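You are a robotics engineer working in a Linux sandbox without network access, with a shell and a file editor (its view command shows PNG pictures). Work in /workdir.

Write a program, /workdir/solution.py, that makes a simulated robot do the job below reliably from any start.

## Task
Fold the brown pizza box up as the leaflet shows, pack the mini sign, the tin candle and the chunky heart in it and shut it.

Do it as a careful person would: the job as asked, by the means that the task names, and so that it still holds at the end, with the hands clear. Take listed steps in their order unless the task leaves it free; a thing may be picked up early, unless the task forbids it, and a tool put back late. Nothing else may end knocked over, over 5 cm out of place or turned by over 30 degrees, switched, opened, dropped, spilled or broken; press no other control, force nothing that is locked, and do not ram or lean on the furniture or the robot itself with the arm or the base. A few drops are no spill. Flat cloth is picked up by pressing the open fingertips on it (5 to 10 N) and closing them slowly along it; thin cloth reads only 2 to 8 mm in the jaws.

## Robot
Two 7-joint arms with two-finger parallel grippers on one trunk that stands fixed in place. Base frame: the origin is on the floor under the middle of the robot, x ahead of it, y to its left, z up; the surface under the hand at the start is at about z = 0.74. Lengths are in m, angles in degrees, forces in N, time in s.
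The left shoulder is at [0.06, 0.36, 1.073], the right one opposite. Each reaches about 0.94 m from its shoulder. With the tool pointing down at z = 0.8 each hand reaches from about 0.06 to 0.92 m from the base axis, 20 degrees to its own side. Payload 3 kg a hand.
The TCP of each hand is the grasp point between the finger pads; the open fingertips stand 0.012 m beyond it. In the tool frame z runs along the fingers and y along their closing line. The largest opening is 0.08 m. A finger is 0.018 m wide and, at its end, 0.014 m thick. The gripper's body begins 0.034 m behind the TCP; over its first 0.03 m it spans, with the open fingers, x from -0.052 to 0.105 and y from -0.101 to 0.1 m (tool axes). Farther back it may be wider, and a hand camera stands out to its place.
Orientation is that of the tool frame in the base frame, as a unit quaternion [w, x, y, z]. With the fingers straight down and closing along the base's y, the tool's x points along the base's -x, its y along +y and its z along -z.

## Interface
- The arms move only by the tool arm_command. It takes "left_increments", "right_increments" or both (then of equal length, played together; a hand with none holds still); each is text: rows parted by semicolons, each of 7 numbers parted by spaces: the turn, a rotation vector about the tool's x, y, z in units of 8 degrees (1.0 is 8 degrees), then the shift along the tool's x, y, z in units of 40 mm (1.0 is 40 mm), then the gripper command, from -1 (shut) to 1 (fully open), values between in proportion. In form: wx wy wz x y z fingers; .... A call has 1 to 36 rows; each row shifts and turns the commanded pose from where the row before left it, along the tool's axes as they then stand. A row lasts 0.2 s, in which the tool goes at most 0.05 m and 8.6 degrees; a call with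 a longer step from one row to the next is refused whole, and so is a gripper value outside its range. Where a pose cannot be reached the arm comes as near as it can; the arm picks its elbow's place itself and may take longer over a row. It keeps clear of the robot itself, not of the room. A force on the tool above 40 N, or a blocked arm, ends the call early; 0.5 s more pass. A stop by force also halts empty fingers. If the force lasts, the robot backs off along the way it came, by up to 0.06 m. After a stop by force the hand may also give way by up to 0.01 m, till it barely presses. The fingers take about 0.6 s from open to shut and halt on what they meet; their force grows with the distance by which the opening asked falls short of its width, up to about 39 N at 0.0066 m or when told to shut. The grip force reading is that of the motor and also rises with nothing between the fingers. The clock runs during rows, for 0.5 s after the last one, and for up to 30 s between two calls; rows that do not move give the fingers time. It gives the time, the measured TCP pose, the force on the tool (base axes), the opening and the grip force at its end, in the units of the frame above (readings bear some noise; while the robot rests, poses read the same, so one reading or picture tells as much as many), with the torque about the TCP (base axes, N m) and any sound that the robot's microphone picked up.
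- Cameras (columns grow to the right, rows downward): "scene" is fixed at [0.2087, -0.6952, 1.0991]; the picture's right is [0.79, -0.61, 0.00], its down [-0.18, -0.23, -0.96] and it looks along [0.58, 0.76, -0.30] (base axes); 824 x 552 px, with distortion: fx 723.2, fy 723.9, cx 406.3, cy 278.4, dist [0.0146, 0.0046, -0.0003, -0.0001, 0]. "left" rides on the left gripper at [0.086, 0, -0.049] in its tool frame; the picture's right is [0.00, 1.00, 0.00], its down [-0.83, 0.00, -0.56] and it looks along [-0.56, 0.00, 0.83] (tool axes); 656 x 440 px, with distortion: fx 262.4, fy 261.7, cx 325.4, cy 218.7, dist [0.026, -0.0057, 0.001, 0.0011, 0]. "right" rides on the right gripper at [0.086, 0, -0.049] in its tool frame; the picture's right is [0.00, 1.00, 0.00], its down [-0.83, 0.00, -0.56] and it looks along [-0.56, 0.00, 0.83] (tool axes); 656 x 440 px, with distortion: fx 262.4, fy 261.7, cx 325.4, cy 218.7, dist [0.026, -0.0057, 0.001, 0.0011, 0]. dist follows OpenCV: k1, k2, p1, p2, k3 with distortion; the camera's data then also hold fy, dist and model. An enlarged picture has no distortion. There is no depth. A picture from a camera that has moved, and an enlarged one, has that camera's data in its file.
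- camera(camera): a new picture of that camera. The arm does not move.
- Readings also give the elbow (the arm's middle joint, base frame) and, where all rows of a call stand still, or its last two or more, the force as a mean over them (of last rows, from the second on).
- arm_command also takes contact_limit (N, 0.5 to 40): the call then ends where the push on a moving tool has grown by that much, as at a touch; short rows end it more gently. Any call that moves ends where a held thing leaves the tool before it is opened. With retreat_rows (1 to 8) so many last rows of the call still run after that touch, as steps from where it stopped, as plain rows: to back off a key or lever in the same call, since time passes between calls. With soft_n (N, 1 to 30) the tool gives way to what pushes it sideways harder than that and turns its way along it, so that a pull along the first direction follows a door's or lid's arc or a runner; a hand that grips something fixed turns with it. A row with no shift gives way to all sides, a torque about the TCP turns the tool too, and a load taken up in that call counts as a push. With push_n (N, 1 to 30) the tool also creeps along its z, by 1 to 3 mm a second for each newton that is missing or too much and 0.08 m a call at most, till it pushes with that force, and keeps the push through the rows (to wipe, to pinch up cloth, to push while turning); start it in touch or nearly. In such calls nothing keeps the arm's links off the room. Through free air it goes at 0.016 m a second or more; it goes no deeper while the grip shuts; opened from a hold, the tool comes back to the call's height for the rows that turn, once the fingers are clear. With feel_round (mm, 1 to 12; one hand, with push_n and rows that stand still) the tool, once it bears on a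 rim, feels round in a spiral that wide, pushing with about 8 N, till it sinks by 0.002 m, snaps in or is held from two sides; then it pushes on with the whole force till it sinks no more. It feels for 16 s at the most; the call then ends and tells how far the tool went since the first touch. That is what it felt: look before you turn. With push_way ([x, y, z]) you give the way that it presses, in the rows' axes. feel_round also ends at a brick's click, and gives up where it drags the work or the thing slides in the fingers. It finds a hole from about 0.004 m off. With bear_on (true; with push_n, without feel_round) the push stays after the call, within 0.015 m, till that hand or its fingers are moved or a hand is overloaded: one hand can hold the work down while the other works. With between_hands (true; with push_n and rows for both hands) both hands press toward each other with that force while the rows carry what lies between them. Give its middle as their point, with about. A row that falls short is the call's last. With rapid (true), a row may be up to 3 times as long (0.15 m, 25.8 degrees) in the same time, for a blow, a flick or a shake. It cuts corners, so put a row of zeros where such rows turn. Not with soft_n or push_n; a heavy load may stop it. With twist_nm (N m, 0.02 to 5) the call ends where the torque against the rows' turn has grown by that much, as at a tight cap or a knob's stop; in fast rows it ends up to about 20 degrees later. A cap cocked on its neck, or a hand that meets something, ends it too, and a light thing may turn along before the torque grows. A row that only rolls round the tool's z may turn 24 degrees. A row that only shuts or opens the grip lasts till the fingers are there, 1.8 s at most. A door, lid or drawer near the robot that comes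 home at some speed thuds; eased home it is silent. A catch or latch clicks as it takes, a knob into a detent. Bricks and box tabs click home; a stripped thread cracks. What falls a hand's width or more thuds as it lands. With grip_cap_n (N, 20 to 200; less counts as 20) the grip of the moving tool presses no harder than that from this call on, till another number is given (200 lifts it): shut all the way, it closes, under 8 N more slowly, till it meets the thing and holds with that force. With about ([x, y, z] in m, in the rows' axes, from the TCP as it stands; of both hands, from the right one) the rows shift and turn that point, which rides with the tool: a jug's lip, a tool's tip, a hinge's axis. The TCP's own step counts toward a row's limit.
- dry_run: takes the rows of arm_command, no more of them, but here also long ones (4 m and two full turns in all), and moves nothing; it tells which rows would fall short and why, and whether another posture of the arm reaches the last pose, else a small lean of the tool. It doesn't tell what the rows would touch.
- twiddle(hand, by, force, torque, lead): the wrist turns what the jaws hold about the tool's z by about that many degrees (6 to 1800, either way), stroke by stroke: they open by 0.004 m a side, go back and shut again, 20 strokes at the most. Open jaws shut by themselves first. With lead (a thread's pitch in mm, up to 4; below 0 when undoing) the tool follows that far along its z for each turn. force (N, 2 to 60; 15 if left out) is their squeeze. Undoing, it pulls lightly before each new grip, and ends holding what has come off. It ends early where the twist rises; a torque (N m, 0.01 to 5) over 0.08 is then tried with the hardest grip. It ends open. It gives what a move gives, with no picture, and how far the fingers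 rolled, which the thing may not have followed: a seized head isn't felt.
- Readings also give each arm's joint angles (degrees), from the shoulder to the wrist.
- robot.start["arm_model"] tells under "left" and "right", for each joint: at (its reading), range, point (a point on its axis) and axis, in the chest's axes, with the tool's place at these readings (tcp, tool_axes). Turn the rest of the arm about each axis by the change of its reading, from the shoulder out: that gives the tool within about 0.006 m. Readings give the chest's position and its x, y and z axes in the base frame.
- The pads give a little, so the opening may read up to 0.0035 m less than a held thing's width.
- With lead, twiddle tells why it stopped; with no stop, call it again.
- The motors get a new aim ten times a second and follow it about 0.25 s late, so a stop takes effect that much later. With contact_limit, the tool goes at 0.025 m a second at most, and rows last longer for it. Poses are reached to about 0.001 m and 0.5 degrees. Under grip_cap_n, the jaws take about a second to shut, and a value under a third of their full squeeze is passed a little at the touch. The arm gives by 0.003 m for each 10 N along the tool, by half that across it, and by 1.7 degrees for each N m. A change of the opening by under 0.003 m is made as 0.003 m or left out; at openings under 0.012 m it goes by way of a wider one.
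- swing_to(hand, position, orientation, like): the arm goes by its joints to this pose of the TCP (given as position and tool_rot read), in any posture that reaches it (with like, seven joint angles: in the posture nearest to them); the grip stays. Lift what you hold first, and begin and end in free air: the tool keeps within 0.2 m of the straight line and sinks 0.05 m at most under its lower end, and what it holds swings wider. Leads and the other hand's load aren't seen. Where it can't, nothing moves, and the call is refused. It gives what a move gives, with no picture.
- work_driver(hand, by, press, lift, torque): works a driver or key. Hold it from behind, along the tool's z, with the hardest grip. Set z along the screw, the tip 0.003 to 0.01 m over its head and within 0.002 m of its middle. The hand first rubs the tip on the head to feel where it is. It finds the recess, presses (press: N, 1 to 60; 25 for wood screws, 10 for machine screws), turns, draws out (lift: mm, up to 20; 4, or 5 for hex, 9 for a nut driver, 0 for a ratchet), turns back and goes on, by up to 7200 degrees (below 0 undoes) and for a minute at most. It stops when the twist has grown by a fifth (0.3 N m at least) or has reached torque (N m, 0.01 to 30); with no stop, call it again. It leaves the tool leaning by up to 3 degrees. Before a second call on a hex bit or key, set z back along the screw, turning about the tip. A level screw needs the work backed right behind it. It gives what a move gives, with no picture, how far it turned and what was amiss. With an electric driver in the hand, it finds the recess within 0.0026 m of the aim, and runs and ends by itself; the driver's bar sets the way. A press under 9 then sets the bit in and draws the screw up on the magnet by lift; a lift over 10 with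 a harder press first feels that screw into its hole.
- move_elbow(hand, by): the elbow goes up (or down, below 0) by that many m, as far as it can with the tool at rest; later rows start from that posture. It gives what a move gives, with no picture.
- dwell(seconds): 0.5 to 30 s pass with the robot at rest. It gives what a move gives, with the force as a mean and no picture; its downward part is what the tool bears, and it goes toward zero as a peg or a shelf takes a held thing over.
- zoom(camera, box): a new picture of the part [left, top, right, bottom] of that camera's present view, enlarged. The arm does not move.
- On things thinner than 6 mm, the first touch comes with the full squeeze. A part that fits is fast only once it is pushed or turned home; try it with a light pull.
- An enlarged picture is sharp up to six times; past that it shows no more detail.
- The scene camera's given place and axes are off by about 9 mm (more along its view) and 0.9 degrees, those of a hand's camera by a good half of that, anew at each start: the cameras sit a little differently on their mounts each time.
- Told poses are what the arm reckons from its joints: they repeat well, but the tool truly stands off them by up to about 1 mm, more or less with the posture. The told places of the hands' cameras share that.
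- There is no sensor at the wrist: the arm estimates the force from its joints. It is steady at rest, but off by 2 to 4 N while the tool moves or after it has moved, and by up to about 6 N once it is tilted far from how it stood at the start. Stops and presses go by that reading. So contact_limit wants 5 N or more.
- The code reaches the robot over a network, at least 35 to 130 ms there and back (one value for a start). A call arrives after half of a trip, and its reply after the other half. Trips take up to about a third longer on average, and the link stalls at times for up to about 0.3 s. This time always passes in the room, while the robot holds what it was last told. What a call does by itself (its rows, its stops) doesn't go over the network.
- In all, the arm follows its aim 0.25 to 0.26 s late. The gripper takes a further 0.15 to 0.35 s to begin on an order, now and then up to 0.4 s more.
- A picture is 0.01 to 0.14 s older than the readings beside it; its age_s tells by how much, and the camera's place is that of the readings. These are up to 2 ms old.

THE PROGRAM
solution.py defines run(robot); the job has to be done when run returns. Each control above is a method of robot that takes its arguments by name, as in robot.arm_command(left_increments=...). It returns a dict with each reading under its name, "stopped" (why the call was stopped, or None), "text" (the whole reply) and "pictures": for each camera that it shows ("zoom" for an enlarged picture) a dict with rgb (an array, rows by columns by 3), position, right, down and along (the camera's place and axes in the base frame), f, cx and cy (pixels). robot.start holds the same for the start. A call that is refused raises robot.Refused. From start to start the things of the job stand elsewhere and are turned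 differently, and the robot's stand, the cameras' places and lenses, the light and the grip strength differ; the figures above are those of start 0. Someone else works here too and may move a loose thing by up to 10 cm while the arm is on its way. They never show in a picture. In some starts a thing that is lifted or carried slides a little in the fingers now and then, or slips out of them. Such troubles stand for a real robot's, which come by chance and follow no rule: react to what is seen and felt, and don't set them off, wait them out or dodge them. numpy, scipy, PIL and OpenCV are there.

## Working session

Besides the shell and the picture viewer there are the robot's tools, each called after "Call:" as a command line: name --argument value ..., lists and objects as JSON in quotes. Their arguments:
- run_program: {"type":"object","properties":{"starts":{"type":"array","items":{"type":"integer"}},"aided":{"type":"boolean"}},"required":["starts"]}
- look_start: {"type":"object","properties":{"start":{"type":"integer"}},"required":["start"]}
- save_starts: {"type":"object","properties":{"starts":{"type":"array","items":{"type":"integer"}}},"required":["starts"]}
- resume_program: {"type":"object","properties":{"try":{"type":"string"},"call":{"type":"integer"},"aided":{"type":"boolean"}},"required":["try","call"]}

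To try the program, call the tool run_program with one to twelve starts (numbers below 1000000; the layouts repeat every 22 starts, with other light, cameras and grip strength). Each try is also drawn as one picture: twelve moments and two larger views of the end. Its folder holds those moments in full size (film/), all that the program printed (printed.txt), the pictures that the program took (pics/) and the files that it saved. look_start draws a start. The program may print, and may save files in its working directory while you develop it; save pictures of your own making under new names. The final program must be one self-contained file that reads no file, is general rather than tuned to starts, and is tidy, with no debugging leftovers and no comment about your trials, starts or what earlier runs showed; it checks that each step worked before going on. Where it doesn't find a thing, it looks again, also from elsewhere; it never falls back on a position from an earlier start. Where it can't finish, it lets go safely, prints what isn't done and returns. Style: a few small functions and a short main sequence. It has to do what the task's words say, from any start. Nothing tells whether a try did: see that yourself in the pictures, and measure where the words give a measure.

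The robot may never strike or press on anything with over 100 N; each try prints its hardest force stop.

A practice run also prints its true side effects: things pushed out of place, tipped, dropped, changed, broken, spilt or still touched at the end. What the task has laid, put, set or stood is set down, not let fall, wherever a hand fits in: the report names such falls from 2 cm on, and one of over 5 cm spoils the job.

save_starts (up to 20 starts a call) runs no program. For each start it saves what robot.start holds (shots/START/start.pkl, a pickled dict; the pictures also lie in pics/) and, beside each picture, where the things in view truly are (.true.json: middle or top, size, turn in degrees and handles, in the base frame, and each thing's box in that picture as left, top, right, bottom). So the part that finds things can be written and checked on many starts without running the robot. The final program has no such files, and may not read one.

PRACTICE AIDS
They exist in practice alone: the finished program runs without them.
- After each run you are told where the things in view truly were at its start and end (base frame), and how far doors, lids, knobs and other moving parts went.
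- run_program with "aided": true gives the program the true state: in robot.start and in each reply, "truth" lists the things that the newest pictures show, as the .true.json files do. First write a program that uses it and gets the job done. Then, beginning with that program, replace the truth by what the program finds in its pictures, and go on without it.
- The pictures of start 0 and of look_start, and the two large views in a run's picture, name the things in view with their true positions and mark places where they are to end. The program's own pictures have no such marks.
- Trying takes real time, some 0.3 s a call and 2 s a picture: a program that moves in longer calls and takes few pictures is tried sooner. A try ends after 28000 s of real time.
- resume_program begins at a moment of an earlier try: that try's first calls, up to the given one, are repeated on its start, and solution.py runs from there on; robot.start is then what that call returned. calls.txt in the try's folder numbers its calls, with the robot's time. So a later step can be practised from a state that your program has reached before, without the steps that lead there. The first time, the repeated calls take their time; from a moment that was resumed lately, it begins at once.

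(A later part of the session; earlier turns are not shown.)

```bash
cd /workdir && sed -n 700,1010p solution.py
```

```text
# Where the card and the hands come near the table during the folding, in the box's frame.
WORKROOM = [rect(-150, 150, -305, 190), rect(0, 185, 35, 115), rect(0, 172, -300, -240), rect(-95, 95, 0, 205),
            rect(-33, 33, 0, 285), rect(-150, 135, -392, 0), rect(-30, 70, -425, 0)]
# The same while the blank is squared up.
PUSHROOM = [rect(-108, 108, 160, 190), rect(-148, 148, -256, -226)]


# The hand's body, camera and wrist as boxes in the tool's frame, drawn out upward over the last of its way down.
HAND = [((-30, -101, -190), (30, 101, -34)), ((-52, -30, -200), (105, 30, -50)), ((-50, -50, -380), (50, 50, -100))]


class Grip:
    """How a hand holds an item: its heading in the item's frame, and its lean about and across the closing line."""

    MARGIN = 6

    def __init__(self, hand, item, heading, pitch=0, roll=0):
        self.hand, self.item, self.heading, self.pitch, self.roll = hand, item, heading, pitch, roll
        self.opening, self.height, self.penalty = item.width + 22, max(9, item.height - 19), 3 * abs(pitch) + 6 * abs(roll)

    def pose(self, frame, z=0, width=None):
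        z += self.height + 0.3 * abs(self.roll)
        return frame.sub(0, 0, self.heading).tool(0, 0, z, 0, (-self.pitch, self.roll), self.opening if width is None else width)

    def holds(self):
        return self.hand.w == 0 and abs(self.hand.width - self.item.width) < 8

    def clearance(self, frame, obstacles):
        """How far the hand stays off the obstacles; zero if it is out of reach or would meet the table."""
        p, R, w = self.pose(frame)
        to_shoulder = (self.hand.shoulder - p) @ R + (0, 0, 210)
        boxes = vec(*HAND, ((-9, -w / 2 - 15, -34), (9, w / 2 + 15, 12)))
        if np.hypot(norm(to_shoulder[:2]) - 88, to_shoulder[2]) > 705 or p[2] + (boxes * R[2]).min(1).sum(1).min() < TOP + 2:
            return 0
        points = ((obstacles[obstacles[:, 2] > TOP + 7] - p) @ R)[:, None]
        return norm(points - np.clip(points, boxes[:, 0], boxes[:, 1]), axis=-1).min()

    def cost(self, obstacles):
        frame = self.item.frame
        room, twist = self.clearance(frame, obstacles), abs(self.hand.angles(self.pose(frame)[1])[0] - 180 + 60 * self.hand.side)
        if room < self.MARGIN or twist > 170:
            return np.inf
        return self.penalty + 500 / (min(room, 35) - self.MARGIN + 1) + twist / 20 + abs(frame.o[1] - self.hand.shoulder[1]) / 5


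class Touch(Grip):
    """The shut fingertips just over the item's top, to slide it out of a place where it cannot be gripped."""

    def __init__(self, hand, item, heading, pitch, roll):
        super().__init__(hand, item, heading, pitch, roll)
        self.opening, self.height, self.penalty = 0, item.height + 4 + 9 * sin(abs(pitch)), 250 + abs(pitch) + abs(roll)


class Snatch(Grip):
    """A grip across the patch that shows of a fallen item."""

    MARGIN = 1

    def __init__(self, hand, item, patch, heading, opening, depth):
        super().__init__(hand, item, heading)
        _, across, z = abs(item.frame.sub(0, 0, heading).local(patch)).max(0)
        self.opening, self.height = opening, max(12, z - depth)
        self.penalty = 8 * across - 2 * opening - 10 * depth if opening > 2 * across + 10 else np.inf

    def holds(self):
        return self.hand.w == 0 and self.hand.width > 15


def obstacles_to(job, item):
    card = [along_outline(outline, 8)[0] for outline in job.box.outlines()]
    return np.concatenate([job.leaflet, *card, *[other.points(other.frame) for other in job.items if other is not item]])


def gap(points, obstacles):
    """How far things on the table are from these points, seen from above."""
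    return cdist(points[:, :2], obstacles[obstacles[:, 2] < TOP + 40, :2]).min()


def way_to(job, hand, pose, z):
    """The way, at the height z, to above a pose, by a lane that is clear of both the leaflet and the lid."""
    (x, y, _), R, w = pose
    lane = job.table.near + 115
    return [(vec(*hand.p[:2], z), None, None), (vec(lane, hand.p[1], z), None, None), (vec(lane, y, z), R, w), (vec(x, y, z), R, w)]


def ways_to_take(job, item):
    grips = product(range(0, 360, 15 if item.period == 1 else 180), (0, -8, 8, -16, 16, -24, 24, 32, 40, 46), (0, 5, -5, 10, -10))
    touches = product(range(0, 360, 20), (0, -15, -28, 15, 30, 45, 60), (0, -20, 20))
    return [kind(hand, item, *stance) for kind, stances in ((Grip, grips), (Touch, touches)) for stance in stances for hand in job.hands]


def choose_grip(job, item, options):
    """The plainest of these that is within reach and clear of other things."""
    obstacles = obstacles_to(job, item)
    costs = vec(*[grip.cost(obstacles) for grip in options])
    for grip in [options[i] for i in costs.argsort()[:60] if costs[i] < np.inf]:
        pose = grip.pose(item.frame)
        if grip.hand.can(*way_to(job, grip.hand, pose, TOP + 260)[:3], (pose[0] - 100 * pose[1][:, 2], None, None), pose):
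            return grip
    raise Unfinished('the %s is out of reach' % item.name)


def sight(job, grip, frame):
    """Look at the item from just behind the grip; True if it is seen."""
    p, R, _ = grip.pose(frame)
    grip.hand.go((p - 100 * R[:, 2], R, 80))
    grip.item.frame = frame
    return grip.item.sight(job.view(grip.hand))


def clearest(job, item, shifts):
    """The first of these shifts of the item that keeps it on the table and well off other things."""
    obstacles = obstacles_to(job, item)

    def room(d):
        points = np.concatenate([item.points(item.frame) + share * d for share in np.linspace(0.2, 1, 9)])
        return min(20, gap(points, obstacles)) * job.table.holds(item.frame.o + d, 30)

    return max(shifts, key=room)


def slide_nearer(job, grip):
    """Press on the item's top and draw it toward the shoulder."""
    item, hand = grip.item, grip.hand
    inward = (hand.shoulder - item.frame.o) * (1, 1, 0)
    d = clearest(job, item, [turn(0, 0, bearing) @ inward * 55 / norm(inward) for bearing in (0, 15, -15, 30, -30, 45, -45, 60, -60)])
    hand.touch(12)
    hand.shift(vec(0, 0, -3.5))
    hand.shift(d, step=4)
    hand.leave(vec(0, 0, 30))
    sight(job, grip, Frame(*(item.frame.o + d)[:2], item.frame.yaw)) or job.search(item)


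def pick(job, item):
    """Take hold of the item, which may not be where it was seen last. Gives the grip."""
    confirmed = False
    for _ in range(9):
        job.stand_back(ELBOWS_UP)
        grip, known = choose_grip(job, item, ways_to_take(job, item)), item.frame
        hand = grip.hand
        hand.go(*way_to(job, hand, grip.pose(known), TOP + 260)[:3])
        # Against the leaflet, an item may not stand out from close by. It is then enough to find it twice in one place.
        if not (sight(job, grip, known) or confirmed):
            job.search(item)
            confirmed = norm(item.frame.o - known.o) < 8
            continue
        confirmed = False
        turned = (item.frame.yaw - known.yaw + item.period / 2) % item.period - item.period / 2
        item.frame = Frame(*item.frame.o[:2], known.yaw + turned)
        if norm(item.frame.o - known.o) < 15 and abs(turned) < 12:
            p, R, w = grip.pose(item.frame)
            hand.go((p - 40 * R[:, 2], R, w))
            if not hand.go((p, R, w), step=5, contact_limit=10):
                if isinstance(grip, Touch):
                    slide_nearer(job, grip)
                    continue
                hand.jaws(0)
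                if abs(hand.width - item.width) < 2.5:
                    return grip
                hand.jaws(80)
            hand.go((p - 100 * R[:, 2], R, 80))
    raise Unfinished('the %s could not be gripped' % item.name)


def lower(job, grip, frame, level):
    """Carry the item over what stands in its way and lower it until it touches. Gives how much too high that is."""
    hand, grip.roll = grip.hand, 0
    p, R, w = grip.pose(frame, level, 0)
    clear = 62 if job.box.angles else 42
    hand.go(*way_to(job, hand, (p, R, w), p[2] - level + clear), step=25, swing=6)
    if not grip.holds():
        raise Stopped('the %s has slipped' % grip.item.name)
    hand.go((p + vec(0, 0, 5), R, w), step=5, contact_limit=8) or hand.touch(45)
    return hand.pose()[0][2] - p[2]


def release(job, grip, frame, slack):
    """Let go of the item, and see where it is. One that was taken standing on its edge is laid flat with a finger."""
    hand, item = grip.hand, grip.item
    item.frame = frame
    hand.shift(vec(0, 0, 0.5))
    if hand.width < (item.height + item.width) / 2:
        hand.jaws(80)
        hand.shift(vec(0, 0, TOP + 38 - hand.point()[2]))
        hand.shift(clearest(job, item, [s * hand.R[:, 1] * (60, 60, 0) for s in (1, -1)]), step=5)
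    else:
        hand.jaws(hand.width + slack)
    hand.shift(-70 * hand.R[:, 2], step=20)
    sight(job, grip, frame) or job.search(item)


def route(job):
    """The places on the box's way to its station. The open blank is dragged there as it lies, and then squared up."""
    stop = job.station.sub(0, -137, job.box.yaw - job.station.yaw).sub(0, 137, 0)
    direct = job.locked or (abs(stop.o - job.box.o)[:2] < (25, 12)).all()
    return [job.box, job.station] if direct else [job.box, stop, job.station]


def workroom(job):
    """The map of distances from where no item may stand: round the folding station, and on the box's way there."""
    places = route(job)
    legs = [[start.toward(end, share) for share in np.linspace(0, 1, 15)] for start, end in zip(places, places[1:])]
    polygons = [outline for leg in legs for frame in leg for outline in job.box.moved(frame).outlines()]
    for frames, shapes in (([job.station], WORKROOM), (legs[-1], PUSHROOM)):
        polygons += [np.array([frame.at(*corner) for corner in shape]) for frame in frames for shape in shapes]
    return distances(polygons)


def least(plan, points):
    return plan[tuple(np.clip(cells(points).round().astype(int), 0, np.subtract(plan.shape, 1)).T)].min()


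def parking_place(job, grip):
    """The nearest place out of the way to set the item down on, and the tilt to do it with.

    It is best taken later with an upright hand. Where room is short, the hand tilts a little to reach further."""
    item, hand, obstacles, room = grip.item, grip.hand, obstacles_to(job, grip.item), workroom(job)
    places = grid(XS, YS)[::2, ::2]
    places = places[job.table.holds(places, 24) & (room[::2, ::2] > 30) & (norm(places - hand.shoulder[:2], axis=-1) < 815)]
    costs = norm(places - item.frame.o[:2], axis=1) + 10 * np.maximum(norm(places - hand.shoulder[:2], axis=1) - 765, 0)
    options = sorted((cost + abs(by) / 2, *place, item.frame.yaw + by) for cost, place in zip(costs, places) for by in range(-180, 180, 20))
    for margin, tilt in ((25, 0), (15, 0), (9, 0), (9, -8), (9, 8)):
        held, later = Grip(hand, item, grip.heading, grip.pitch + tilt), Grip(hand, item, grip.heading, tilt)
        for frame in (Frame(*pose) for _, *pose in options):
            points = item.points(frame)
            if (least(room, points) > 13 and job.table.holds(points, -5).all() and gap(points, obstacles) > margin + 10
                    and held.clearance(frame, obstacles) > margin and later.clearance(frame, obstacles) > margin
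                    and hand.can(*way_to(job, hand, held.pose(frame), TOP + 70), held.pose(frame))):
                return frame, tilt
    return item.frame, 0


def park(job, grip):
    frame, tilt = parking_place(job, grip)
    grip.pitch += tilt
    lower(job, grip, frame, 0)
    release(job, grip, frame, 20)


def retrieve(job, hand, item):
    """Lift out an item that has fallen into the box or against it, and set it on the table."""
    for _ in range(3):
        views = []
        for heading in (-90, 0, 90):
            hand.go(hand.above(170), ROOM.tool(*item.frame.o[:2], 170, 180 - 60 * hand.side + heading))
            views.append(job.view(hand))
        for view, other in product(views, job.packed):
            view.hide(other.points(other.frame))
        patch = item.patch(views, job.box)
        if patch is None:
            return
        item.frame = Frame(*cv2.minAreaRect(patch[:, :2].astype(np.float32))[0], 0)
        stances = product(range(0, 360, 10), (80, 72, 64, 54, 44), (14, 9, 4))
        grip = choose_grip(job, item, [Snatch(hand, item, patch, *stance) for stance in stances])
        p, R, w = grip.pose(item.frame)
        hand.go((p - 100 * R[:, 2], R, w), (p - 50 * R[:, 2], R, w))
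        hand.go((p, R, w), step=4, contact_limit=7)
        hand.jaws(0)
        if grip.holds():
            return park(job, grip)
        hand.jaws(w)


def carry(job, item, put):
    """Pick the item and put it somewhere. If that goes wrong, set it aside or let go of it low, and find it again."""
    with suppress(Stopped):
        grip = pick(job, item)
        with suppress(Stopped):
            return put(job, grip)
        if grip.holds():
            with suppress(Stopped):
                return park(job, grip)
            grip.hand.touch(90)
        elif job.locked and norm((grip.hand.p - job.box.o)[:2]) < 170:
            item.frame = Frame(*grip.hand.p[:2], 0)
            grip.hand.jaws(80)
            with suppress(Unfinished):
                retrieve(job, grip.hand, item)
    job.let_go()
    job.search(item)


def make_room(job):
    """Move the items that are in the way of the folding."""
    for _ in range(14):
        room = workroom(job)
        blocking = [item for item in job.items if least(room, item.points(item.frame)) < 6]
        if not blocking:
            return
        carry(job, min(blocking, key=lambda item: item.frame.o[0]), park)
    raise Unfinished('there is no room to fold the box')


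def put_in_box(job, grip):
    """Set the item on its spot in the box. One that is held askew, or meets something, is set aside for a new grip."""
    item, (x, y, heading) = grip.item, grip.item.spot
    frame = job.box.sub(x, y, heading - grip.heading)
    if grip.pitch or lower(job, grip, frame, 3) > 9:
        return park(job, grip)
    release(job, grip, frame, 7)


def pack(job, item):
    for _ in range(14):
        carry(job, item, put_in_box)
        job.look({})
        x, y, _ = job.box.local(item.points(item.frame)).T
        if abs(x).max() < 80 and -88 < y.min() and y.max() < 78:
            return job.packed.append(item)
    raise Unfinished('the %s is not in the box' % item.name)
```

```bash
cd /workdir && sed -n 1010,1460p solution.py
```

```text
    raise Unfinished('the %s is not in the box' % item.name)


# ------------------------------------------------------------------ folding

FRONT = {'front wall': 89.3, 'wall top': 90, 'inner wall': 89.3}
TRAY = {**FRONT, 'far side': 89, 'near side': 89, 'far front ear': 90, 'near front ear': 90}


def hold(hand, box, x, y, heading, lean=0, width=80, z=3):
    """Press the fingertips on the card and keep pressing, so that the box stays put."""
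    hand.enter(box.tool(x, y, z + 3 + 9 * sin(lean), heading, lean * vec(cos(heading), sin(heading)), width))
    hand.touch()
    out = (hand.p - hand.shoulder) * (1, 1, 0)
    hand.go((hand.p - 2.4 * out / norm(out), None, None), STILL, STILL, STILL, push=vec(0, 0, -28), bear_on=True)


class Pad:
    """A hand that works a panel with the pad of its outer finger. The crease's frame has x pointing outward."""

    def __init__(self, hand, crease, v, heading, slant):
        self.hand, self.crease, self.v, self.slant = hand, crease, v, slant
        self.A = attitude(heading, slant * cos(heading), slant * sin(heading))
        hand.way_out = crease.R @ vec(25, 0, 0)

    def tip(self, width):
        return vec(9 * np.sign(self.slant), np.sign(self.A[0, 1]) * width / 2, 12)

    def stance(self, angle, under):
        """The lean and the opening that keep the rest of the hand clear at this angle of the panel."""
        return np.interp(angle, (40, 135), (20 if under else 3, 22)), np.interp(angle, (45, 100), (80, 45))

    def pose(self, u, z, angle=0, under=False):
        lean, width = self.stance(angle, under)
        R = self.crease.R @ turn(0, lean, 0) @ self.A
        return self.crease.at(u, self.v, z) - R @ self.tip(width), R, width

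    def where(self):
        return self.crease.local(self.hand.point(*self.tip(self.hand.width)))


class Flank(Pad):
    """The same with the flanks of both fingers."""

    def __init__(self, hand, crease, v):
        super().__init__(hand, crease, v, 0, 0)

    def tip(self, width):
        return vec(-9, 0, 12)

    def stance(self, angle, under):
        return np.interp(angle, (8, 55), (0, 20)), 14


def bite(pad, length, force):
    """Set the fingertip on the table beside the panel's edge and push against the edge. Gives the table's level."""
    pad.hand.go(pad.pose(length + 4, 5))
    pad.hand.touch()
    level = pad.where()[2]
    pad.hand.shift(pad.crease.R @ vec(-9, 0, 0), step=0.6, contact_limit=7)
    pad.hand.go(*[STILL] * 6, push=pad.crease.R @ vec(-force, 0, -4))
    return level


def lift_edge(pad, length):
    """Raise a flat panel's edge by friction, so that it stays a little up and a fingertip gets under it."""
    hand, R = pad.hand, pad.crease.R
    hand.enter(pad.pose(length + 4, 5))
    for force in (15, 17, 19, 21):
        level = bite(pad, length, force)
        (u, _, z), start = pad.where(), hand.p
        first, last = np.degrees(np.arcsin(np.clip([(z - level) / length, 21 / length], 0, 1)))
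        arc = [length * vec(cos(a) - cos(first), 0, sin(a) - sin(first)) for a in np.linspace(first, last, 9)[1:]]
        hand.go(*[(start + R @ d, None, None) for d in arc], push=R @ vec(-force, 0, 0))
        slipped = u + arc[-1][0] - pad.where()[0]
        hand.leave(R @ vec(22 + max(slipped, 0), 0, 0))
        if slipped < 4:
            return
        hand.go(pad.pose(length + 4, 12))
    raise Stopped("the fingertip kept slipping off the panel's edge")


def bend(pad, length, now, top, overhangs=False):
    """Carry a panel from the angle `now` round to `top`, and ease it back to where it comes to rest."""
    hand, under, offset = pad.hand, overhangs or now > 14, 0

    def at(angle):
        lean = pad.stance(angle, under)[0]
        lap = np.interp(angle, (35, 70), (12 if under else 4, 8))
        r, lower = (length, lap) if angle < 90 - lean else (length - lap, 0)
        u = r * cos(angle) + 1.5 * sin(angle) - lower * sin(lean) - np.interp(angle, (35, 90), (3, 0) if under else (0, -5))
        z = r * sin(angle) + 1.5 - 1.5 * cos(angle) - lower * cos(lean)
        p, R, w = pad.pose(u, z if overhangs or not under else max(z, 3), angle, under)
        return p + offset, R, w

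    if under:
        hand.enter(pad.pose(length + 8, -12 if overhangs else 5, 0, under))
        hand.go(at(0 if overhangs else 10), step=8)
    else:
        lift_edge(pad, length)
        bite(pad, length, 15)
        offset = hand.p - at(4)[0]
    hand.go(*[at(a) for a in np.r_[np.arange(8, 50, 5), np.linspace(53, top - 15, 12), np.linspace(top - 14, top, 12)]], STILL, STILL, STILL)
    hand.go(*[at(a) for a in np.linspace(top, 0.55 * top - 6, 7)])


# The sides are bent nearly flat, so that they spring back to upright.
def fold_far_side(left, right, box):
    hold(right, box, -30, -30, 235, 20)
    bend(Pad(left, box.sub(86.6, 0, 0), 48, 94, 12), 48, box.angles.get('far side', 0), 173)


def fold_near_side(left, right, box):
    hold(left, box, 20, 55, 90)
    bend(Pad(right, box.sub(-86.6, 0, 180), 68, 90, 15), 48, 0, 173, overhangs=True)


def sweep_ear(hand, box, ear, heading, lean, top):
    """Swing an ear inward with the shut fingers, which just touch its outer face all the way."""
    s, e = np.sign(PANELS[ear][3][0][0]), PANELS[ear][2][1]
    corners = grid((9, -9), (14, -14), (0, -25)).reshape(-1, 3) @ attitude(heading, *lean).T
    way = []
    for angle in (-60, -45, -30, -20, *np.linspace(-10, top, 17)):
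        angles = {PANELS[ear][0]: 88, ear: angle}
        spot, outward = carried(ear, angles, 111 * s, e * np.interp(angle, (-60, -10), (116, 132.2))), -folded(ear, angles)[0][:, 2]
        tip, level = vec(*spot[:2], 25), outward * (1, 1, 0)
        way.append(box.tool(*(tip - level * ((tip + corners - spot) @ outward).min() / (level @ outward)), heading, lean, 0))
    hand.enter(way[0], height=90, aside=0)
    hand.go(*way[1:], STILL, *way[-2:10:-2])
    hand.shift(vec(0, 0, 65))


def fold_front_ears(left, right, box):
    hold(right, box, 0, -175, 270)
    for ear in ('far front ear', 'near front ear'):
        sweep_ear(left, box, ear, 90, (0, 15), 150)


def strip_point(wall, kink, r=191.5):
    """A point of the inner wall's outer face, with the front wall raised by `wall` and its top bent by `kink`."""
    inner = min(14, kink / 2)
    return carried('inner wall', {'front wall': wall, 'wall top': kink - inner, 'inner wall': inner}, 0, r)


def crease_front(left, right, box):
    """Bend the front strip at its top. Each round leaves its end higher, so that the next has a safer hold."""
    hold(right, box, 0, -70, 270)
    pad = Pad(left, box.sub(0, 91.5, 90), -6, 90, -6)
    left.enter(pad.pose(104, 5))
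    for rest, *stages in (((0, 0), (4, 8), (6, 17), (2, 8)), ((0, 2), (4, 10), (7, 22), (8, 32), (3, 18)),
                          ((1, 6), (4, 14), (8, 26), (13, 38), (19, 50), (25, 58), (14, 38))):
        bite(pad, 100, 13)
        origin = left.p + left.R @ pad.tip(80) - box.R @ strip_point(*rest)
        leans = [box.R @ turn(-0.6 * wall, 0, 0) @ box.R.T @ left.R for wall, _ in stages]
        left.go(*[(origin + box.R @ strip_point(*stage) - R @ pad.tip(80), R, None) for stage, R in zip(stages, leans)], step=4)
        left.leave(left.way_out)


def roll_front(left, right, box):
    """Roll the front strip over the ears with one finger, while the other raises the front wall from behind."""
    def curl(wall, kink, width=0, lean=18):
        point = strip_point(wall, kink) - 13 * vec(0, sin(18), cos(18)) if wall + kink < 72 else strip_point(wall, kink, 178.5)
        return box.tool(0, *point[1:], 180, (0, lean), width, (0, -width / 2 - 14, 10))

    def astride(y, z, width, lean):
        return box.tool(0, y, z, 180, (0, lean), width, (0, width / 2, 12))

    hold(right, box, 0, -70, 270)
    left.enter(box.tool(0, 198, 13, 180, (0, 18), 0, (0, -14, 10)), height=110, aside=0)
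    left.go(curl(6, 26), curl(18, 45), curl(30, 58, 14, 25), curl(45, 65, 44, 38), step=4, swing=4)
    raised, pressed = astride(95.5, 42, 40, 40), astride(94.5, 41, 40, 14)
    left.go(astride(134, 35, 44, 40), astride(126, 32, 44, 40), astride(112, 38, 42, 40), raised, step=4)
    # The first press sets the sides upright, and easing off lets the ears slip back against the front wall.
    left.go(pressed, STILL, raised, STILL, pressed, swing=4)
    # The inner wall may jam on the ears; each new push then works it further down.
    down = [astride(94, 35, 37, 14), astride(93, 27, 32, 15), astride(93, 16, 28, 18)]
    if left.go(*down, step=2, contact_limit=20) and all(left.go(down[-1], step=1, contact_limit=26) for _ in range(4)):
        raise Stopped('the ears are in the way of the inner wall')
    right.leave(vec(0, 0, 75))
    right.shift(vec(0, -150, 45))
    lock_front(left, box)


def lock_front(left, box):
    """Squeeze the inner wall against the front wall, and press its tabs into their slots with the palm."""
    def pinch(width, lean=0, z=11):
        return box.tool(0, 80, z + 10 * sin(lean), 180, (0, lean), width)

    left.go(pinch(28, -3, 15), pinch(28), swing=3)
    left.jaws(0)
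    for tries_left in range(5, -1, -1):
        if left.width < 10.5:
            break
        if not tries_left:
            raise Stopped('the inner wall is stuck')
        # Rocking the hand lifts the tabs over the base.
        left.go(pinch(0, 8), STILL, STILL, pinch(0), STILL, STILL, swing=3)
    left.jaws(8)
    left.touch(8)
    left.press(15)
    # The jaws only just hold the wall, and each change of their opening lets it slip down between them.
    clicks = left.clicks
    for width in (7, 8) * 4:
        if left.clicks < clicks + 2:
            left.go((None, None, width), *[STILL] * 5, push=vec(0, 0, -30))
    left.go((None, None, 12), *[STILL] * 5, push=vec(0, 0, -30))


def fold_back_ears(left, right, box):
    hold(left, box, 0, 85.5, 90, z=52)
    for ear, lean in (('far back ear', -10), ('near back ear', 6)):
        sweep_ear(right, box, ear, 270, (lean, -20), 176)


# The wings are bent no further than needed: it is their spring against the side walls that holds the lid shut.
def fold_far_wing(left, right, box):
    hold(left, box, -20, -203, 141, 22, 60)
    bend(Pad(right, box.sub(82, 0, 0), -271, 270, 18), 40.3, box.angles.get('far wing', 0), 104)


def fold_near_wing(left, right, box):
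    hold(left, box, 18, -167, 88, 22, 65)
    bend(Pad(right, box.sub(-82, 0, 180), 270, 90, 10), 40.3, 0, 104, overhangs=True)


def fold_flap(left, right, box):
    hold(left, box, 0, -178, 98, 19)
    bend(Flank(right, box.sub(0, -312.5, -90), 25), 39.2, box.angles.get('flap', 0), 170)


def pinch_front(left, box):
    left.enter(box.tool(0, 88, 28, 180, width=36), 90, 0)
    left.jaws(0)
    if not 6 < left.width < 14:
        raise Stopped('the front wall is not between the fingers')


def lid_point(wall, lid, r=312.5):
    return carried('lid', {'back wall': wall, 'lid': lid}, 0, -r)


def lift_lid(left, right, box):
    """Lift the lid by its flap, which bends the back wall enough for a finger to get under the lid."""
    def at(angle, width=None):
        lean = angle * 0.47
        p = lid_point(angle, 0, 312.5 + min(4, angle / 2)) + 1.5 * vec(0, sin(angle), cos(angle)) + 11 * vec(0, sin(lean), cos(lean))
        return box.tool(0, *p[1:], 180, (0, lean), width)

    now = box.angles.get('back wall', 0)
    pinch_front(left, box)
    left.press(10, bear_on=True)
    right.enter(at(now, 30), 90, 0)
    right.jaws(0)
    if right.width < 1:
        raise Stopped('the flap is not between the fingers')
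    right.go(*[at(a) for a in np.r_[np.arange(now + 4, 68, 4), 68, np.arange(62, 16, -4)]])
    right.jaws(30)


def raise_back(left, right, box):
    """Push the lid over with the flank of the shut fingers, so that the back wall stays raised."""
    def at(total):
        lid = np.interp(total, (now, now + 15, 90, 138), (box.angles['lid'], 5, 5, 53))
        # The fingers reach only a little below the lid's end at first, which keeps the hand's body off the flap.
        lap = np.interp(total, (15, 58, 75, 150), (19, 14, 30, 50))
        p = lid_point(total - lid, lid) - lap * vec(0, -sin(28), cos(28)) if total < 62 else lid_point(total - lid, lid, 312.5 - lap)
        return box.tool(0, *p[1:], 270, (0, -28), 0, (-9, 0, 12))

    left.enter(box.tool(0, 86.5, 60, 90, (0, 30), 0, (-9, 0, 12)), 90)
    left.touch(14)
    left.press(20, bear_on=True)
    now = box.angles['back wall'] + box.angles['lid']
    p, R, w = at(now)
    right.way_out = box.R @ vec(0, -40, 0)
    right.enter((p + right.way_out, R, w), 130)
    right.go((p, R, w), step=8)
    right.go(*[at(a) for a in np.r_[np.arange(now, 138, 3), 138, np.arange(132, 44, -6)]])


def slide_tray(left, right, box, goal):
    pinch_front(left, box)
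    p, R = goal.at(*box.local(left.p)), goal.R @ box.R.T @ left.R
    left.shift(vec(0, 0, 1))
    left.go((p + vec(0, 0, 1), R, None), (p, R, None), STILL, step=8, swing=2)
    left.jaws(36)


# ------------------------------------------------------------------ shutting

def at_wing(box, hand, wall, lid, wing, out):
    """The hand's shut fingers at the outer face of the wing on its side, `out` away from it."""
    s = -hand.side
    name, heading, lean = ('far wing', 375, (36, -4)) if s > 0 else ('near wing', 165, (-36, -4))
    corner = min(grid((9, -9), (14, -14), [12]).reshape(-1, 3), key=lambda c: s * (attitude(heading, *lean) @ c)[0])
    spot = carried(name, {'back wall': wall, 'lid': lid, name: wing}, 109 * s, -274.7)
    return box.tool(*(spot + vec(s * out, 0, 0)), heading, lean, 0, corner)


def tuck_wings(left, right, box):
    """Carry the lid forward by its wings, squeeze them in, and lower them inside the side walls."""
    wall, lid = box.angles['back wall'], box.angles['lid']
    left.swing(left.p, left.R, ELBOW_LEVEL)
    for hand in (left, right):
        p, R, w = at_wing(box, hand, wall, lid, 40, 40)
        hand.way_out = box.R @ vec(-40 * hand.side, 0, 0)
        hand.go(hand.above(280), (p + vec(0, 0, 100), R, w), (p, R, w))
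    # The hold is light until the lid stands upright: a tight one would drag the box along.
    stages = [vec(wall, lid, 40, 40)]
    for rows, *stage in ((4, wall, lid, 40, 2), (5, wall, lid, 66, -1.5), (20, 78, 33, 66, -1.5), (7, 85, 36, 95, -3),
                         (4, 88, 46, 95, -3), (9, 88, 71, 95, -3), (2, 88, 71, 95, 8), (1, 88, 71, 95, 30)):
        stages += list(np.linspace(stages[-1], stage, rows + 1)[1:])
    play({hand: [at_wing(box, hand, *stage) for stage in stages] for hand in (left, right)})


def press_lid(left, right, box):
    """Bring the lid down, with the flap pushed in behind the front wall."""
    def on_lid(total):
        return box.tool(20, *lid_point(88, total - 88, 263)[1:], 270, (0, -20), 0, (-9, 0, 12))

    def at_flap(y, z):
        return box.tool(-30, y, z, 90, (0, 32), 0, (-9, 0, 12))

    right.go(on_lid(135), on_lid(150))
    right.go(on_lid(164), STILL, step=5)
    left.go(at_flap(115, 140), at_flap(113, 67))
    left.go(at_flap(76, 67), STILL, step=6)
    right.go(on_lid(171), STILL, step=4)
    left.go(at_flap(100, 70), at_flap(104, 110), step=10)
    right.go(on_lid(176), on_lid(182), STILL, step=4)
    right.shift(vec(0, 0, 10), step=3)


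# ------------------------------------------------------------------ the job

def drag(left, right, box, goal):
    """Slide the open blank with a fingertip of each hand pressed on it."""
    spots = {left: (-20, 65, (4, 5)), right: (0, -260, (-15, -12))}
    for hand, (x, y, lean) in spots.items():
        hand.enter(box.tool(x, y, 9, 180, lean, 0))
        hand.touch(14)
    count = int(max(norm(box.at(x, y) - goal.at(x, y)) for x, y, _ in spots.values()) / 5) + 2
    frames = [box.toward(goal, share) for share in np.linspace(0, 1, count + 1)]
    play({hand: [(hand.p + frame.at(x, y) - box.at(x, y), hand.R, 0) for frame in frames] for hand, (x, y, _) in spots.items()}, push_n=6)


def square_up(left, right, box, goal):
    """Turn and shift the open blank into line by pushing its edges with the fingertips, just above the table."""
    goal = goal.sub(0, goal.local(box.at(0, -80))[1] + 80, 0)
    edges = {left: (82.5, 175), right: (122.3, -241)}
    wanted = [box.local(goal.at(0, y))[0] for _, y in edges.values()]
    # A push at one end moves the other end the opposite way, which the side to push from has to allow for.
    sides = dict(zip(edges, np.where(vec([2.2, 0.84], [0.84, 3.8]) @ wanted > 0, -1, 1)))

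    def beside(hand, frame, gap, z=1.7):
        (x, y), s = edges[hand], sides[hand]
        stretch = max(0, norm((box.at(s * x, y) - hand.shoulder)[:2]) - 765) / 3
        return frame.tool(s * (x + gap), y, z, 180, (-3 * s - stretch, 0), 0, (9 * s, 0, 12))

    for hand in edges:
        hand.enter(beside(hand, box, 6, 8))
    frames = [box.toward(goal, share) for share in np.linspace(0, 1, int(max(np.abs(wanted)) / 5) + 3)]
    play({hand: [beside(hand, box, 6, 4), beside(hand, box, 6), beside(hand, box, 3), *[beside(hand, frame, 0) for frame in frames + [goal]],
                 beside(hand, goal, 4), beside(hand, goal, 4, 20)] for hand in edges})


def attempt(job, posture, move, *args):
    """Make a move with both hands, and take them off the work however it went."""
    with suppress(Stopped):
        job.stand_back(posture)
        move(job.left, job.right, job.box, *args)
    job.let_go()


def align(job, slack):
    """Bring the box to within `slack` of its station."""
    for _ in range(10):
        if job.stances is OVER_BLANK:
            make_room(job)
        if all((abs(job.box.at(0, y) - job.station.at(0, y))[:2] < (slack, 3 * slack)).all() for y in (0, -270)):
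            return
        _, goal, *beyond = route(job)
        attempt(job, ELBOWS_UP, slide_tray if job.locked else drag if beyond else square_up, goal)
        job.box = job.box.moved(goal)
        job.look({})
    raise Unfinished('the box could not be moved into place')


def fold(job, move, expected, done, slack=25):
    """Make a move until the creases' angles are seen to be as `done` wants them. It should leave them as `expected`."""
    for tries_left in range(4, -1, -1):
        if done(defaultdict(float, job.box.angles)):
            return
        if tries_left:
            align(job, slack)
            attempt(job, ELBOWS_OUT, move)
            job.look(expected)
    raise Unfinished('"%s" did not work' % move.__name__.replace('_', ' '))


def fold_tray(job):
    table = job.table
    job.station = Frame(table.near + 93, min(np.clip(table.right + 480, 110, 140), table.left - 220), 0)
    fold(job, fold_far_side, {'far side': 88, 'far front ear': -34, 'far back ear': -34}, lambda a: a['far side'] > 78, slack=6)
    fold(job, fold_near_side, {'near side': 88, 'near front ear': -34, 'near back ear': -34}, lambda a: a['near side'] > 70)
    fold(job, fold_front_ears, {'far front ear': 72, 'near front ear': 72}, lambda a: min(a['far front ear'], a['near front ear']) > 45)
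    fold(job, crease_front, {'wall top': 21, 'front wall': 4, 'inner wall': 0}, lambda a: carried('inner wall', a, 0, 191.5)[2] > 18)
    fold(job, roll_front, FRONT, lambda a: a['front wall'] > 75 and job.left.clicks + job.right.clicks >= 2)
    job.box, job.locked = job.box.bent(TRAY), TRAY
    fold(job, fold_back_ears, {'far back ear': 90, 'near back ear': 90}, lambda a: min(a['far back ear'], a['near back ear']) > 45)


def fold_lid(job):
    fold(job, fold_far_wing, {'far wing': 50}, lambda a: a['far wing'] > 36)
    fold(job, fold_near_wing, {'near wing': 50}, lambda a: a['near wing'] > 36, slack=15)
    fold(job, fold_flap, {'flap': 88}, lambda a: a['flap'] > 65)
    fold(job, lift_lid, {'back wall': 15, 'lid': 0}, lambda a: a['back wall'] + a['lid'] > 8)
    job.stances = OVER_TRAY
    fold(job, raise_back, {'back wall': 42, 'lid': 19}, lambda a: a['back wall'] > 28)


def pack_items(job):
    job.station, job.stances = Frame(job.table.near + 76, np.interp(job.table.near, (455, 555), (-30, 45)), -60), OVER_STATION
    align(job, 12)
    for item in job.items:
        pack(job, item)


def shut_lid(job):
    wings = {'far wing': 88, 'near wing': 88}
    fold(job, tuck_wings, {'lid': 70, 'back wall': 87, **wings}, lambda a: a['back wall'] + a['lid'] > 135)
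    fold(job, press_lid, {'lid': 91, 'back wall': 90, 'flap': 94, **wings},
         lambda a: a['back wall'] + a['lid'] > 174 and a['flap'] > 12 and min(map(a.get, wings)) > 65, slack=np.inf)


def run(robot):
    job = Job(robot)
    steps = [('find the things', Job.survey), ('fold the tray', fold_tray), ('fold the lid and the back wall', fold_lid),
             ('pack the items', pack_items), ('shut the lid', shut_lid)]
    try:
        while steps:
            steps[0][1](job)
            steps.pop(0)
    except (Unfinished, Stopped, robot.Refused) as trouble:
        print('Not done: %s (%s).' % (', '.join(name for name, _ in steps), trouble))
    job.let_go()
```

Call:
run_program --starts '[100,101,102,103,104,105,106,107,108,109]' --aided false

```text
start 100: the program ran to its end; ended at 897 s after 381 calls; force stops 0; side effects: none; picture: runs/163_start100/film.png
truly, at the start (base frame, m): brown pizza box middle [0.659, -0.011, 0.741], turned -162.0 degrees; mini sign middle [0.594, -0.384, 0.751], turned 166.0 degrees; brown pizza box inside top [0.659, -0.013, 0.743], turned -162.0 degrees; tin candle middle [0.584, -0.283, 0.756], turned 114.0 degrees; chunky heart middle [0.773, 0.315, 0.75], turned 115.0 degrees; brown pizza box right lid wing middle [0.632, -0.261, 0.741], turned to 0.0 degrees (shut 90.0, open 0.0); brown pizza box right front ear middle [0.518, 0.067, 0.741], turned to -0.0 degrees (shut 90.0, open 0.0); brown pizza box inner wall middle [0.607, 0.151, 0.741], turned to 0.0 degrees (shut 90.0, open 0.0); brown pizza box wall top middle [0.615, 0.125, 0.741], turned to -0.0 degrees (shut 90.0, open 0.0); brown pizza box right back ear middle [0.588, -0.155, 0.741], turned to 0.0 degrees (shut 90.0,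 open 0.0); brown pizza box front wall middle [0.623, 0.099, 0.741], turned to -0.0 degrees (shut 90.0, open 0.0); brown pizza box lid middle [0.727, -0.227, 0.741], turned to 0.0 degrees (shut 90.0, open 0.0); brown pizza box right side middle [0.553, -0.045, 0.741], turned to 0.0 degrees (shut 90.0, open 0.0); brown pizza box lid flap middle [0.759, -0.328, 0.741], turned to 0.0 degrees (shut 90.0, open 0.0); brown pizza box back wall middle [0.694, -0.122, 0.741], turned to -0.0 degrees (shut 90.0, open 0.0); brown pizza box left front ear middle [0.728, 0.134, 0.741], turned to -0.0 degrees (shut 90.0, open 0.0)
truly, at the end (base frame, m): brown pizza box middle [0.585, 0.008, 0.741], turned 120.0 degrees; brown pizza box lid middle [0.581, 0.006, 0.786], turned to 91.7 degrees (shut 90.0, open 0.0); brown pizza box wall top middle [0.661, 0.053, 0.79], turned to 82.8 degrees (shut 90.0, open 0.0); brown pizza box right lid wing middle [0.541, 0.078, 0.767], turned to 87.7 degrees (shut 90.0, open 0.0); brown pizza box right side middle [0.541, 0.083, 0.766], turned to 89.4 degrees (shut 90.0, open 0.0); brown pizza box left lid wing middle [0.625, -0.064, 0.767], turned to 87.7 degrees (shut 90.0, open 0.0); brown pizza box left side middle [0.629, -0.067, 0.766], turned to 89.4 degrees (shut 90.0, open 0.0); brown pizza box inner wall middle [0.658, 0.051, 0.767], turned to 96.3 degrees (shut 90.0, open 0.0); brown pizza box lid flap middle [0.653, 0.048, 0.763], turned to 94.4 degrees (shut 90.0, open 0.0); brown pizza box front wall middle [0.664, 0.055, 0.766], turned to 89.4 degrees (shut 90.0, open 0.0); brown pizza box back wall middle [0.506, -0.038, 0.766], turned to 90.5 degrees (shut 90.0, open 0.0); box leaflet middle [0.988, -0.123, 0.873], turned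 -89.0 degrees
truly, parts that move: brown pizza box right lid wing turns from 90 (shut) to 0 (open) degrees: 0 at the start, 0 to 96.9 on the way, 87.7 at the end; brown pizza box right front ear turns from 90 (shut) to 0 (open) degrees: -0 at the start, -74.1 to 98.9 on the way, 89.6 at the end; brown pizza box inner wall turns from 90 (shut) to 0 (open) degrees: 0 at the start, 0 to 121.7 on the way, 96.3 at the end; brown pizza box wall top turns from 90 (shut) to 0 (open) degrees: -0 at the start, -0 to 88.4 on the way, 82.8 at the end; brown pizza box right back ear turns from 90 (shut) to 0 (open) degrees: 0 at the start, -74 to 90 on the way, 90 at the end; brown pizza box front wall turns from 90 (shut) to 0 (open) degrees: -0 at the start, -0.1 to 91.9 on the way, 89.4 at the end; brown pizza box lid turns from 90 (shut) to 0 (open) degrees: 0 at the start, -1 to 91.7 on the way, 91.7 at the end; brown pizza box right side turns from 90 (shut) to 0 (open) degrees: 0 at the start, 0 to 159.7 on the way, 89.4 at the end

start 101: the program ran to its end; ended at 113 s after 69 calls; force stops 0; side effects: none; picture: runs/163_start101/film.png
truly, at the start (base frame, m): brown pizza box middle [0.676, 0.015, 0.741], turned 149.0 degrees; mini sign middle [0.7, -0.331, 0.751], turned -66.0 degrees; brown pizza box inside top [0.675, 0.014, 0.743], turned 149.0 degrees; tin candle middle [0.948, -0.296, 0.756], turned -77.0 degrees; chunky heart middle [0.757, 0.307, 0.75], turned -155.0 degrees; brown pizza box lid flap middle [0.504, -0.269, 0.741], turned to 0.0 degrees (shut 90.0, open 0.0); brown pizza box lid middle [0.559, -0.178, 0.741], turned to 0.0 degrees (shut 90.0, open 0.0); brown pizza box right side middle [0.582, 0.073,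 0.741], turned to 0.0 degrees (shut 90.0, open 0.0); brown pizza box left lid wing middle [0.643, -0.233, 0.741], turned to 0.0 degrees (shut 90.0, open 0.0); brown pizza box right lid wing middle [0.471, -0.129, 0.741], turned to 0.0 degrees (shut 90.0, open 0.0); brown pizza box right front ear middle [0.643, 0.173, 0.741], turned to -0.0 degrees (shut 90.0, open 0.0); brown pizza box right back ear middle [0.522, -0.026, 0.741], turned to 0.0 degrees (shut 90.0, open 0.0); brown pizza box back wall middle [0.616, -0.084, 0.741], turned to -0.0 degrees (shut 90.0, open 0.0); brown pizza box left back ear middle [0.711, -0.141, 0.741], turned to 0.0 degrees (shut 90.0, open 0.0); brown pizza box front wall middle [0.736, 0.114, 0.741], turned to -0.0 degrees (shut 90.0, open 0.0); brown pizza box wall top middle [0.751, 0.137, 0.741], turned to -0.0 degrees (shut 90.0, open 0.0)
truly, at the end (base frame, m): brown pizza box middle [0.676, 0.015, 0.742], turned 149.0 degrees; mini sign middle [0.714, -0.345, 0.751], turned -88.0 degrees; brown pizza box inside top [0.675, 0.013, 0.743], turned 149.0 degrees; tin candle middle [0.948, -0.296, 0.756], turned -77.0 degrees; chunky heart middle [0.792, 0.306, 0.75], turned -159.0 degrees; brown pizza box lid middle [0.559, -0.178, 0.741], turned to 0.0 degrees (shut 90.0, open 0.0); brown pizza box lid flap middle [0.504, -0.269, 0.742], turned to 0.0 degrees (shut 90.0, open 0.0); brown pizza box left lid wing middle [0.643, -0.233, 0.742], turned to 0.0 degrees (shut 90.0, open 0.0); brown pizza box right lid wing middle [0.471, -0.129, 0.741], turned to 0.0 degrees (shut 90.0, open 0.0); brown pizza box back wall middle [0.616, -0.084, 0.742], turned to -0.0 degrees (shut 90.0, open 0.0); brown pizza box left back ear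 middle [0.711, -0.141, 0.742], turned to 0.0 degrees (shut 90.0, open 0.0); brown pizza box right back ear middle [0.522, -0.026, 0.742], turned to 0.0 degrees (shut 90.0, open 0.0); brown pizza box left side middle [0.771, -0.043, 0.742], turned to -0.0 degrees (shut 90.0, open 0.0); brown pizza box front wall middle [0.737, 0.114, 0.742], turned to 0.0 degrees (shut 90.0, open 0.0); brown pizza box left front ear middle [0.832, 0.058, 0.742], turned to 0.0 degrees (shut 90.0, open 0.0); brown pizza box wall top middle [0.751, 0.137, 0.742], turned to -0.0 degrees (shut 90.0, open 0.0)
truly, parts that move: brown pizza box lid flap turns from 90 (shut) to 0 (open) degrees: 0 at the start, 0 to 0 on the way, 0 at the end; brown pizza box lid turns from 90 (shut) to 0 (open) degrees: 0 at the start, 0 to 0 on the way, 0 at the end; brown pizza box right side turns from 90 (shut) to 0 (open) degrees: 0 at the start, 0 to 0 on the way, 0 at the end; brown pizza box left lid wing turns from 90 (shut) to 0 (open) degrees: 0 at the start, 0 to 0 on the way, 0 at the end; brown pizza box right lid wing turns from 90 (shut) to 0 (open) degrees: 0 at the start, 0 to 0 on the way, 0 at the end; brown pizza box right front ear turns from 90 (shut) to 0 (open) degrees: -0 at the start, -0 to -0 on the way, -0 at the end; brown pizza box right back ear turns from 90 (shut) to 0 (open) degrees: 0 at the start, 0 to 0 on the way, 0 at the end; brown pizza box back wall turns from 90 (shut) to 0 (open) degrees: -0 at the start, -0 to -0 on the way, -0 at the end
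Not done: fold the tray, fold the lid and the back wall, pack the items, shut the lid (the box was not recognised).

start 102: the program ran to its end; ended at 837 s after 372 calls; force stops 0; side effects: none; picture: runs/163_start102/film.png
truly, at the start (base frame, m): brown pizza box middle [0.695, 0.056, 0.741], turned 176.0 degrees; mini sign middle [0.638, -0.411, 0.751], turned 47.0 degrees; brown pizza box inside top [0.695, 0.055, 0.743], turned 176.0 degrees; tin candle middle [0.736, -0.363, 0.756], turned -15.0 degrees; chunky heart middle [0.904, 0.314, 0.75], turned 3.0 degrees; brown pizza box right lid wing middle [0.578, -0.165, 0.741], turned to 0.0 degrees (shut 90.0, open 0.0); brown pizza box lid flap middle [0.671, -0.275, 0.741], turned to 0.0 degrees (shut 90.0, open 0.0); brown pizza box lid middle [0.679, -0.169, 0.741], turned to 0.0 degrees (shut 90.0, open 0.0); brown pizza box right back ear middle [0.577, -0.051, 0.741], turned to 0.0 degrees (shut 90.0, open 0.0); brown pizza box right front ear middle [0.593, 0.181, 0.741], turned to -0.0 degrees (shut 90.0, open 0.0); brown pizza box back wall middle [0.687, -0.059, 0.741], turned to -0.0 degrees (shut 90.0, open 0.0); brown pizza box left lid wing middle [0.779, -0.18, 0.741], turned to 0.0 degrees (shut 90.0, open 0.0); brown pizza box inner wall middle [0.707, 0.226, 0.741], turned to 0.0 degrees (shut 90.0, open 0.0); brown pizza box wall top middle [0.705, 0.199, 0.741], turned to -0.0 degrees (shut 90.0, open 0.0); brown pizza box front wall middle [0.703, 0.172, 0.741], turned to -0.0 degrees (shut 90.0, open 0.0); brown pizza box right side middle [0.585, 0.064, 0.741], turned to 0.0 degrees (shut 90.0, open 0.0)
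truly, at the end (base frame, m): brown pizza box middle [0.638, 0.045, 0.741], turned 121.0 degrees; brown pizza box inside top [0.636, 0.044, 0.743], turned 121.0 degrees; brown pizza box lid middle [0.634, 0.043, 0.786], turned to 91.7 degrees (shut 90.0, open 0.0); brown pizza box wall top middle [0.713, 0.091, 0.79], turned to 84.9 degrees (shut 90.0, open 0.0); brown pizza box right lid wing middle [0.593, 0.115, 0.767], turned to 87.7 degrees (shut 90.0, open 0.0); brown pizza box right side middle [0.593, 0.119, 0.766], turned to 89.4 degrees (shut 90.0, open 0.0); brown pizza box left lid wing middle [0.678, -0.027, 0.767], turned to 87.7 degrees (shut 90.0, open 0.0); brown pizza box inner wall middle [0.71, 0.089, 0.766], turned to 94.3 degrees (shut 90.0, open 0.0); brown pizza box left side middle [0.682, -0.029, 0.766], turned to 89.4 degrees (shut 90.0, open 0.0); brown pizza box lid flap middle [0.706, 0.086, 0.763], turned to 94.0 degrees (shut 90.0, open 0.0); brown pizza box front wall middle [0.716, 0.092, 0.766], turned to 89.4 degrees (shut 90.0, open 0.0); brown pizza box right back ear middle [0.531, 0.051, 0.766], turned to 90.0 degrees (shut 90.0, open 0.0); brown pizza box back wall middle [0.559, -0.002, 0.766], turned to 90.5 degrees (shut 90.0, open 0.0); box leaflet middle [1.052, 0.041, 0.873], turned -96.0 degrees
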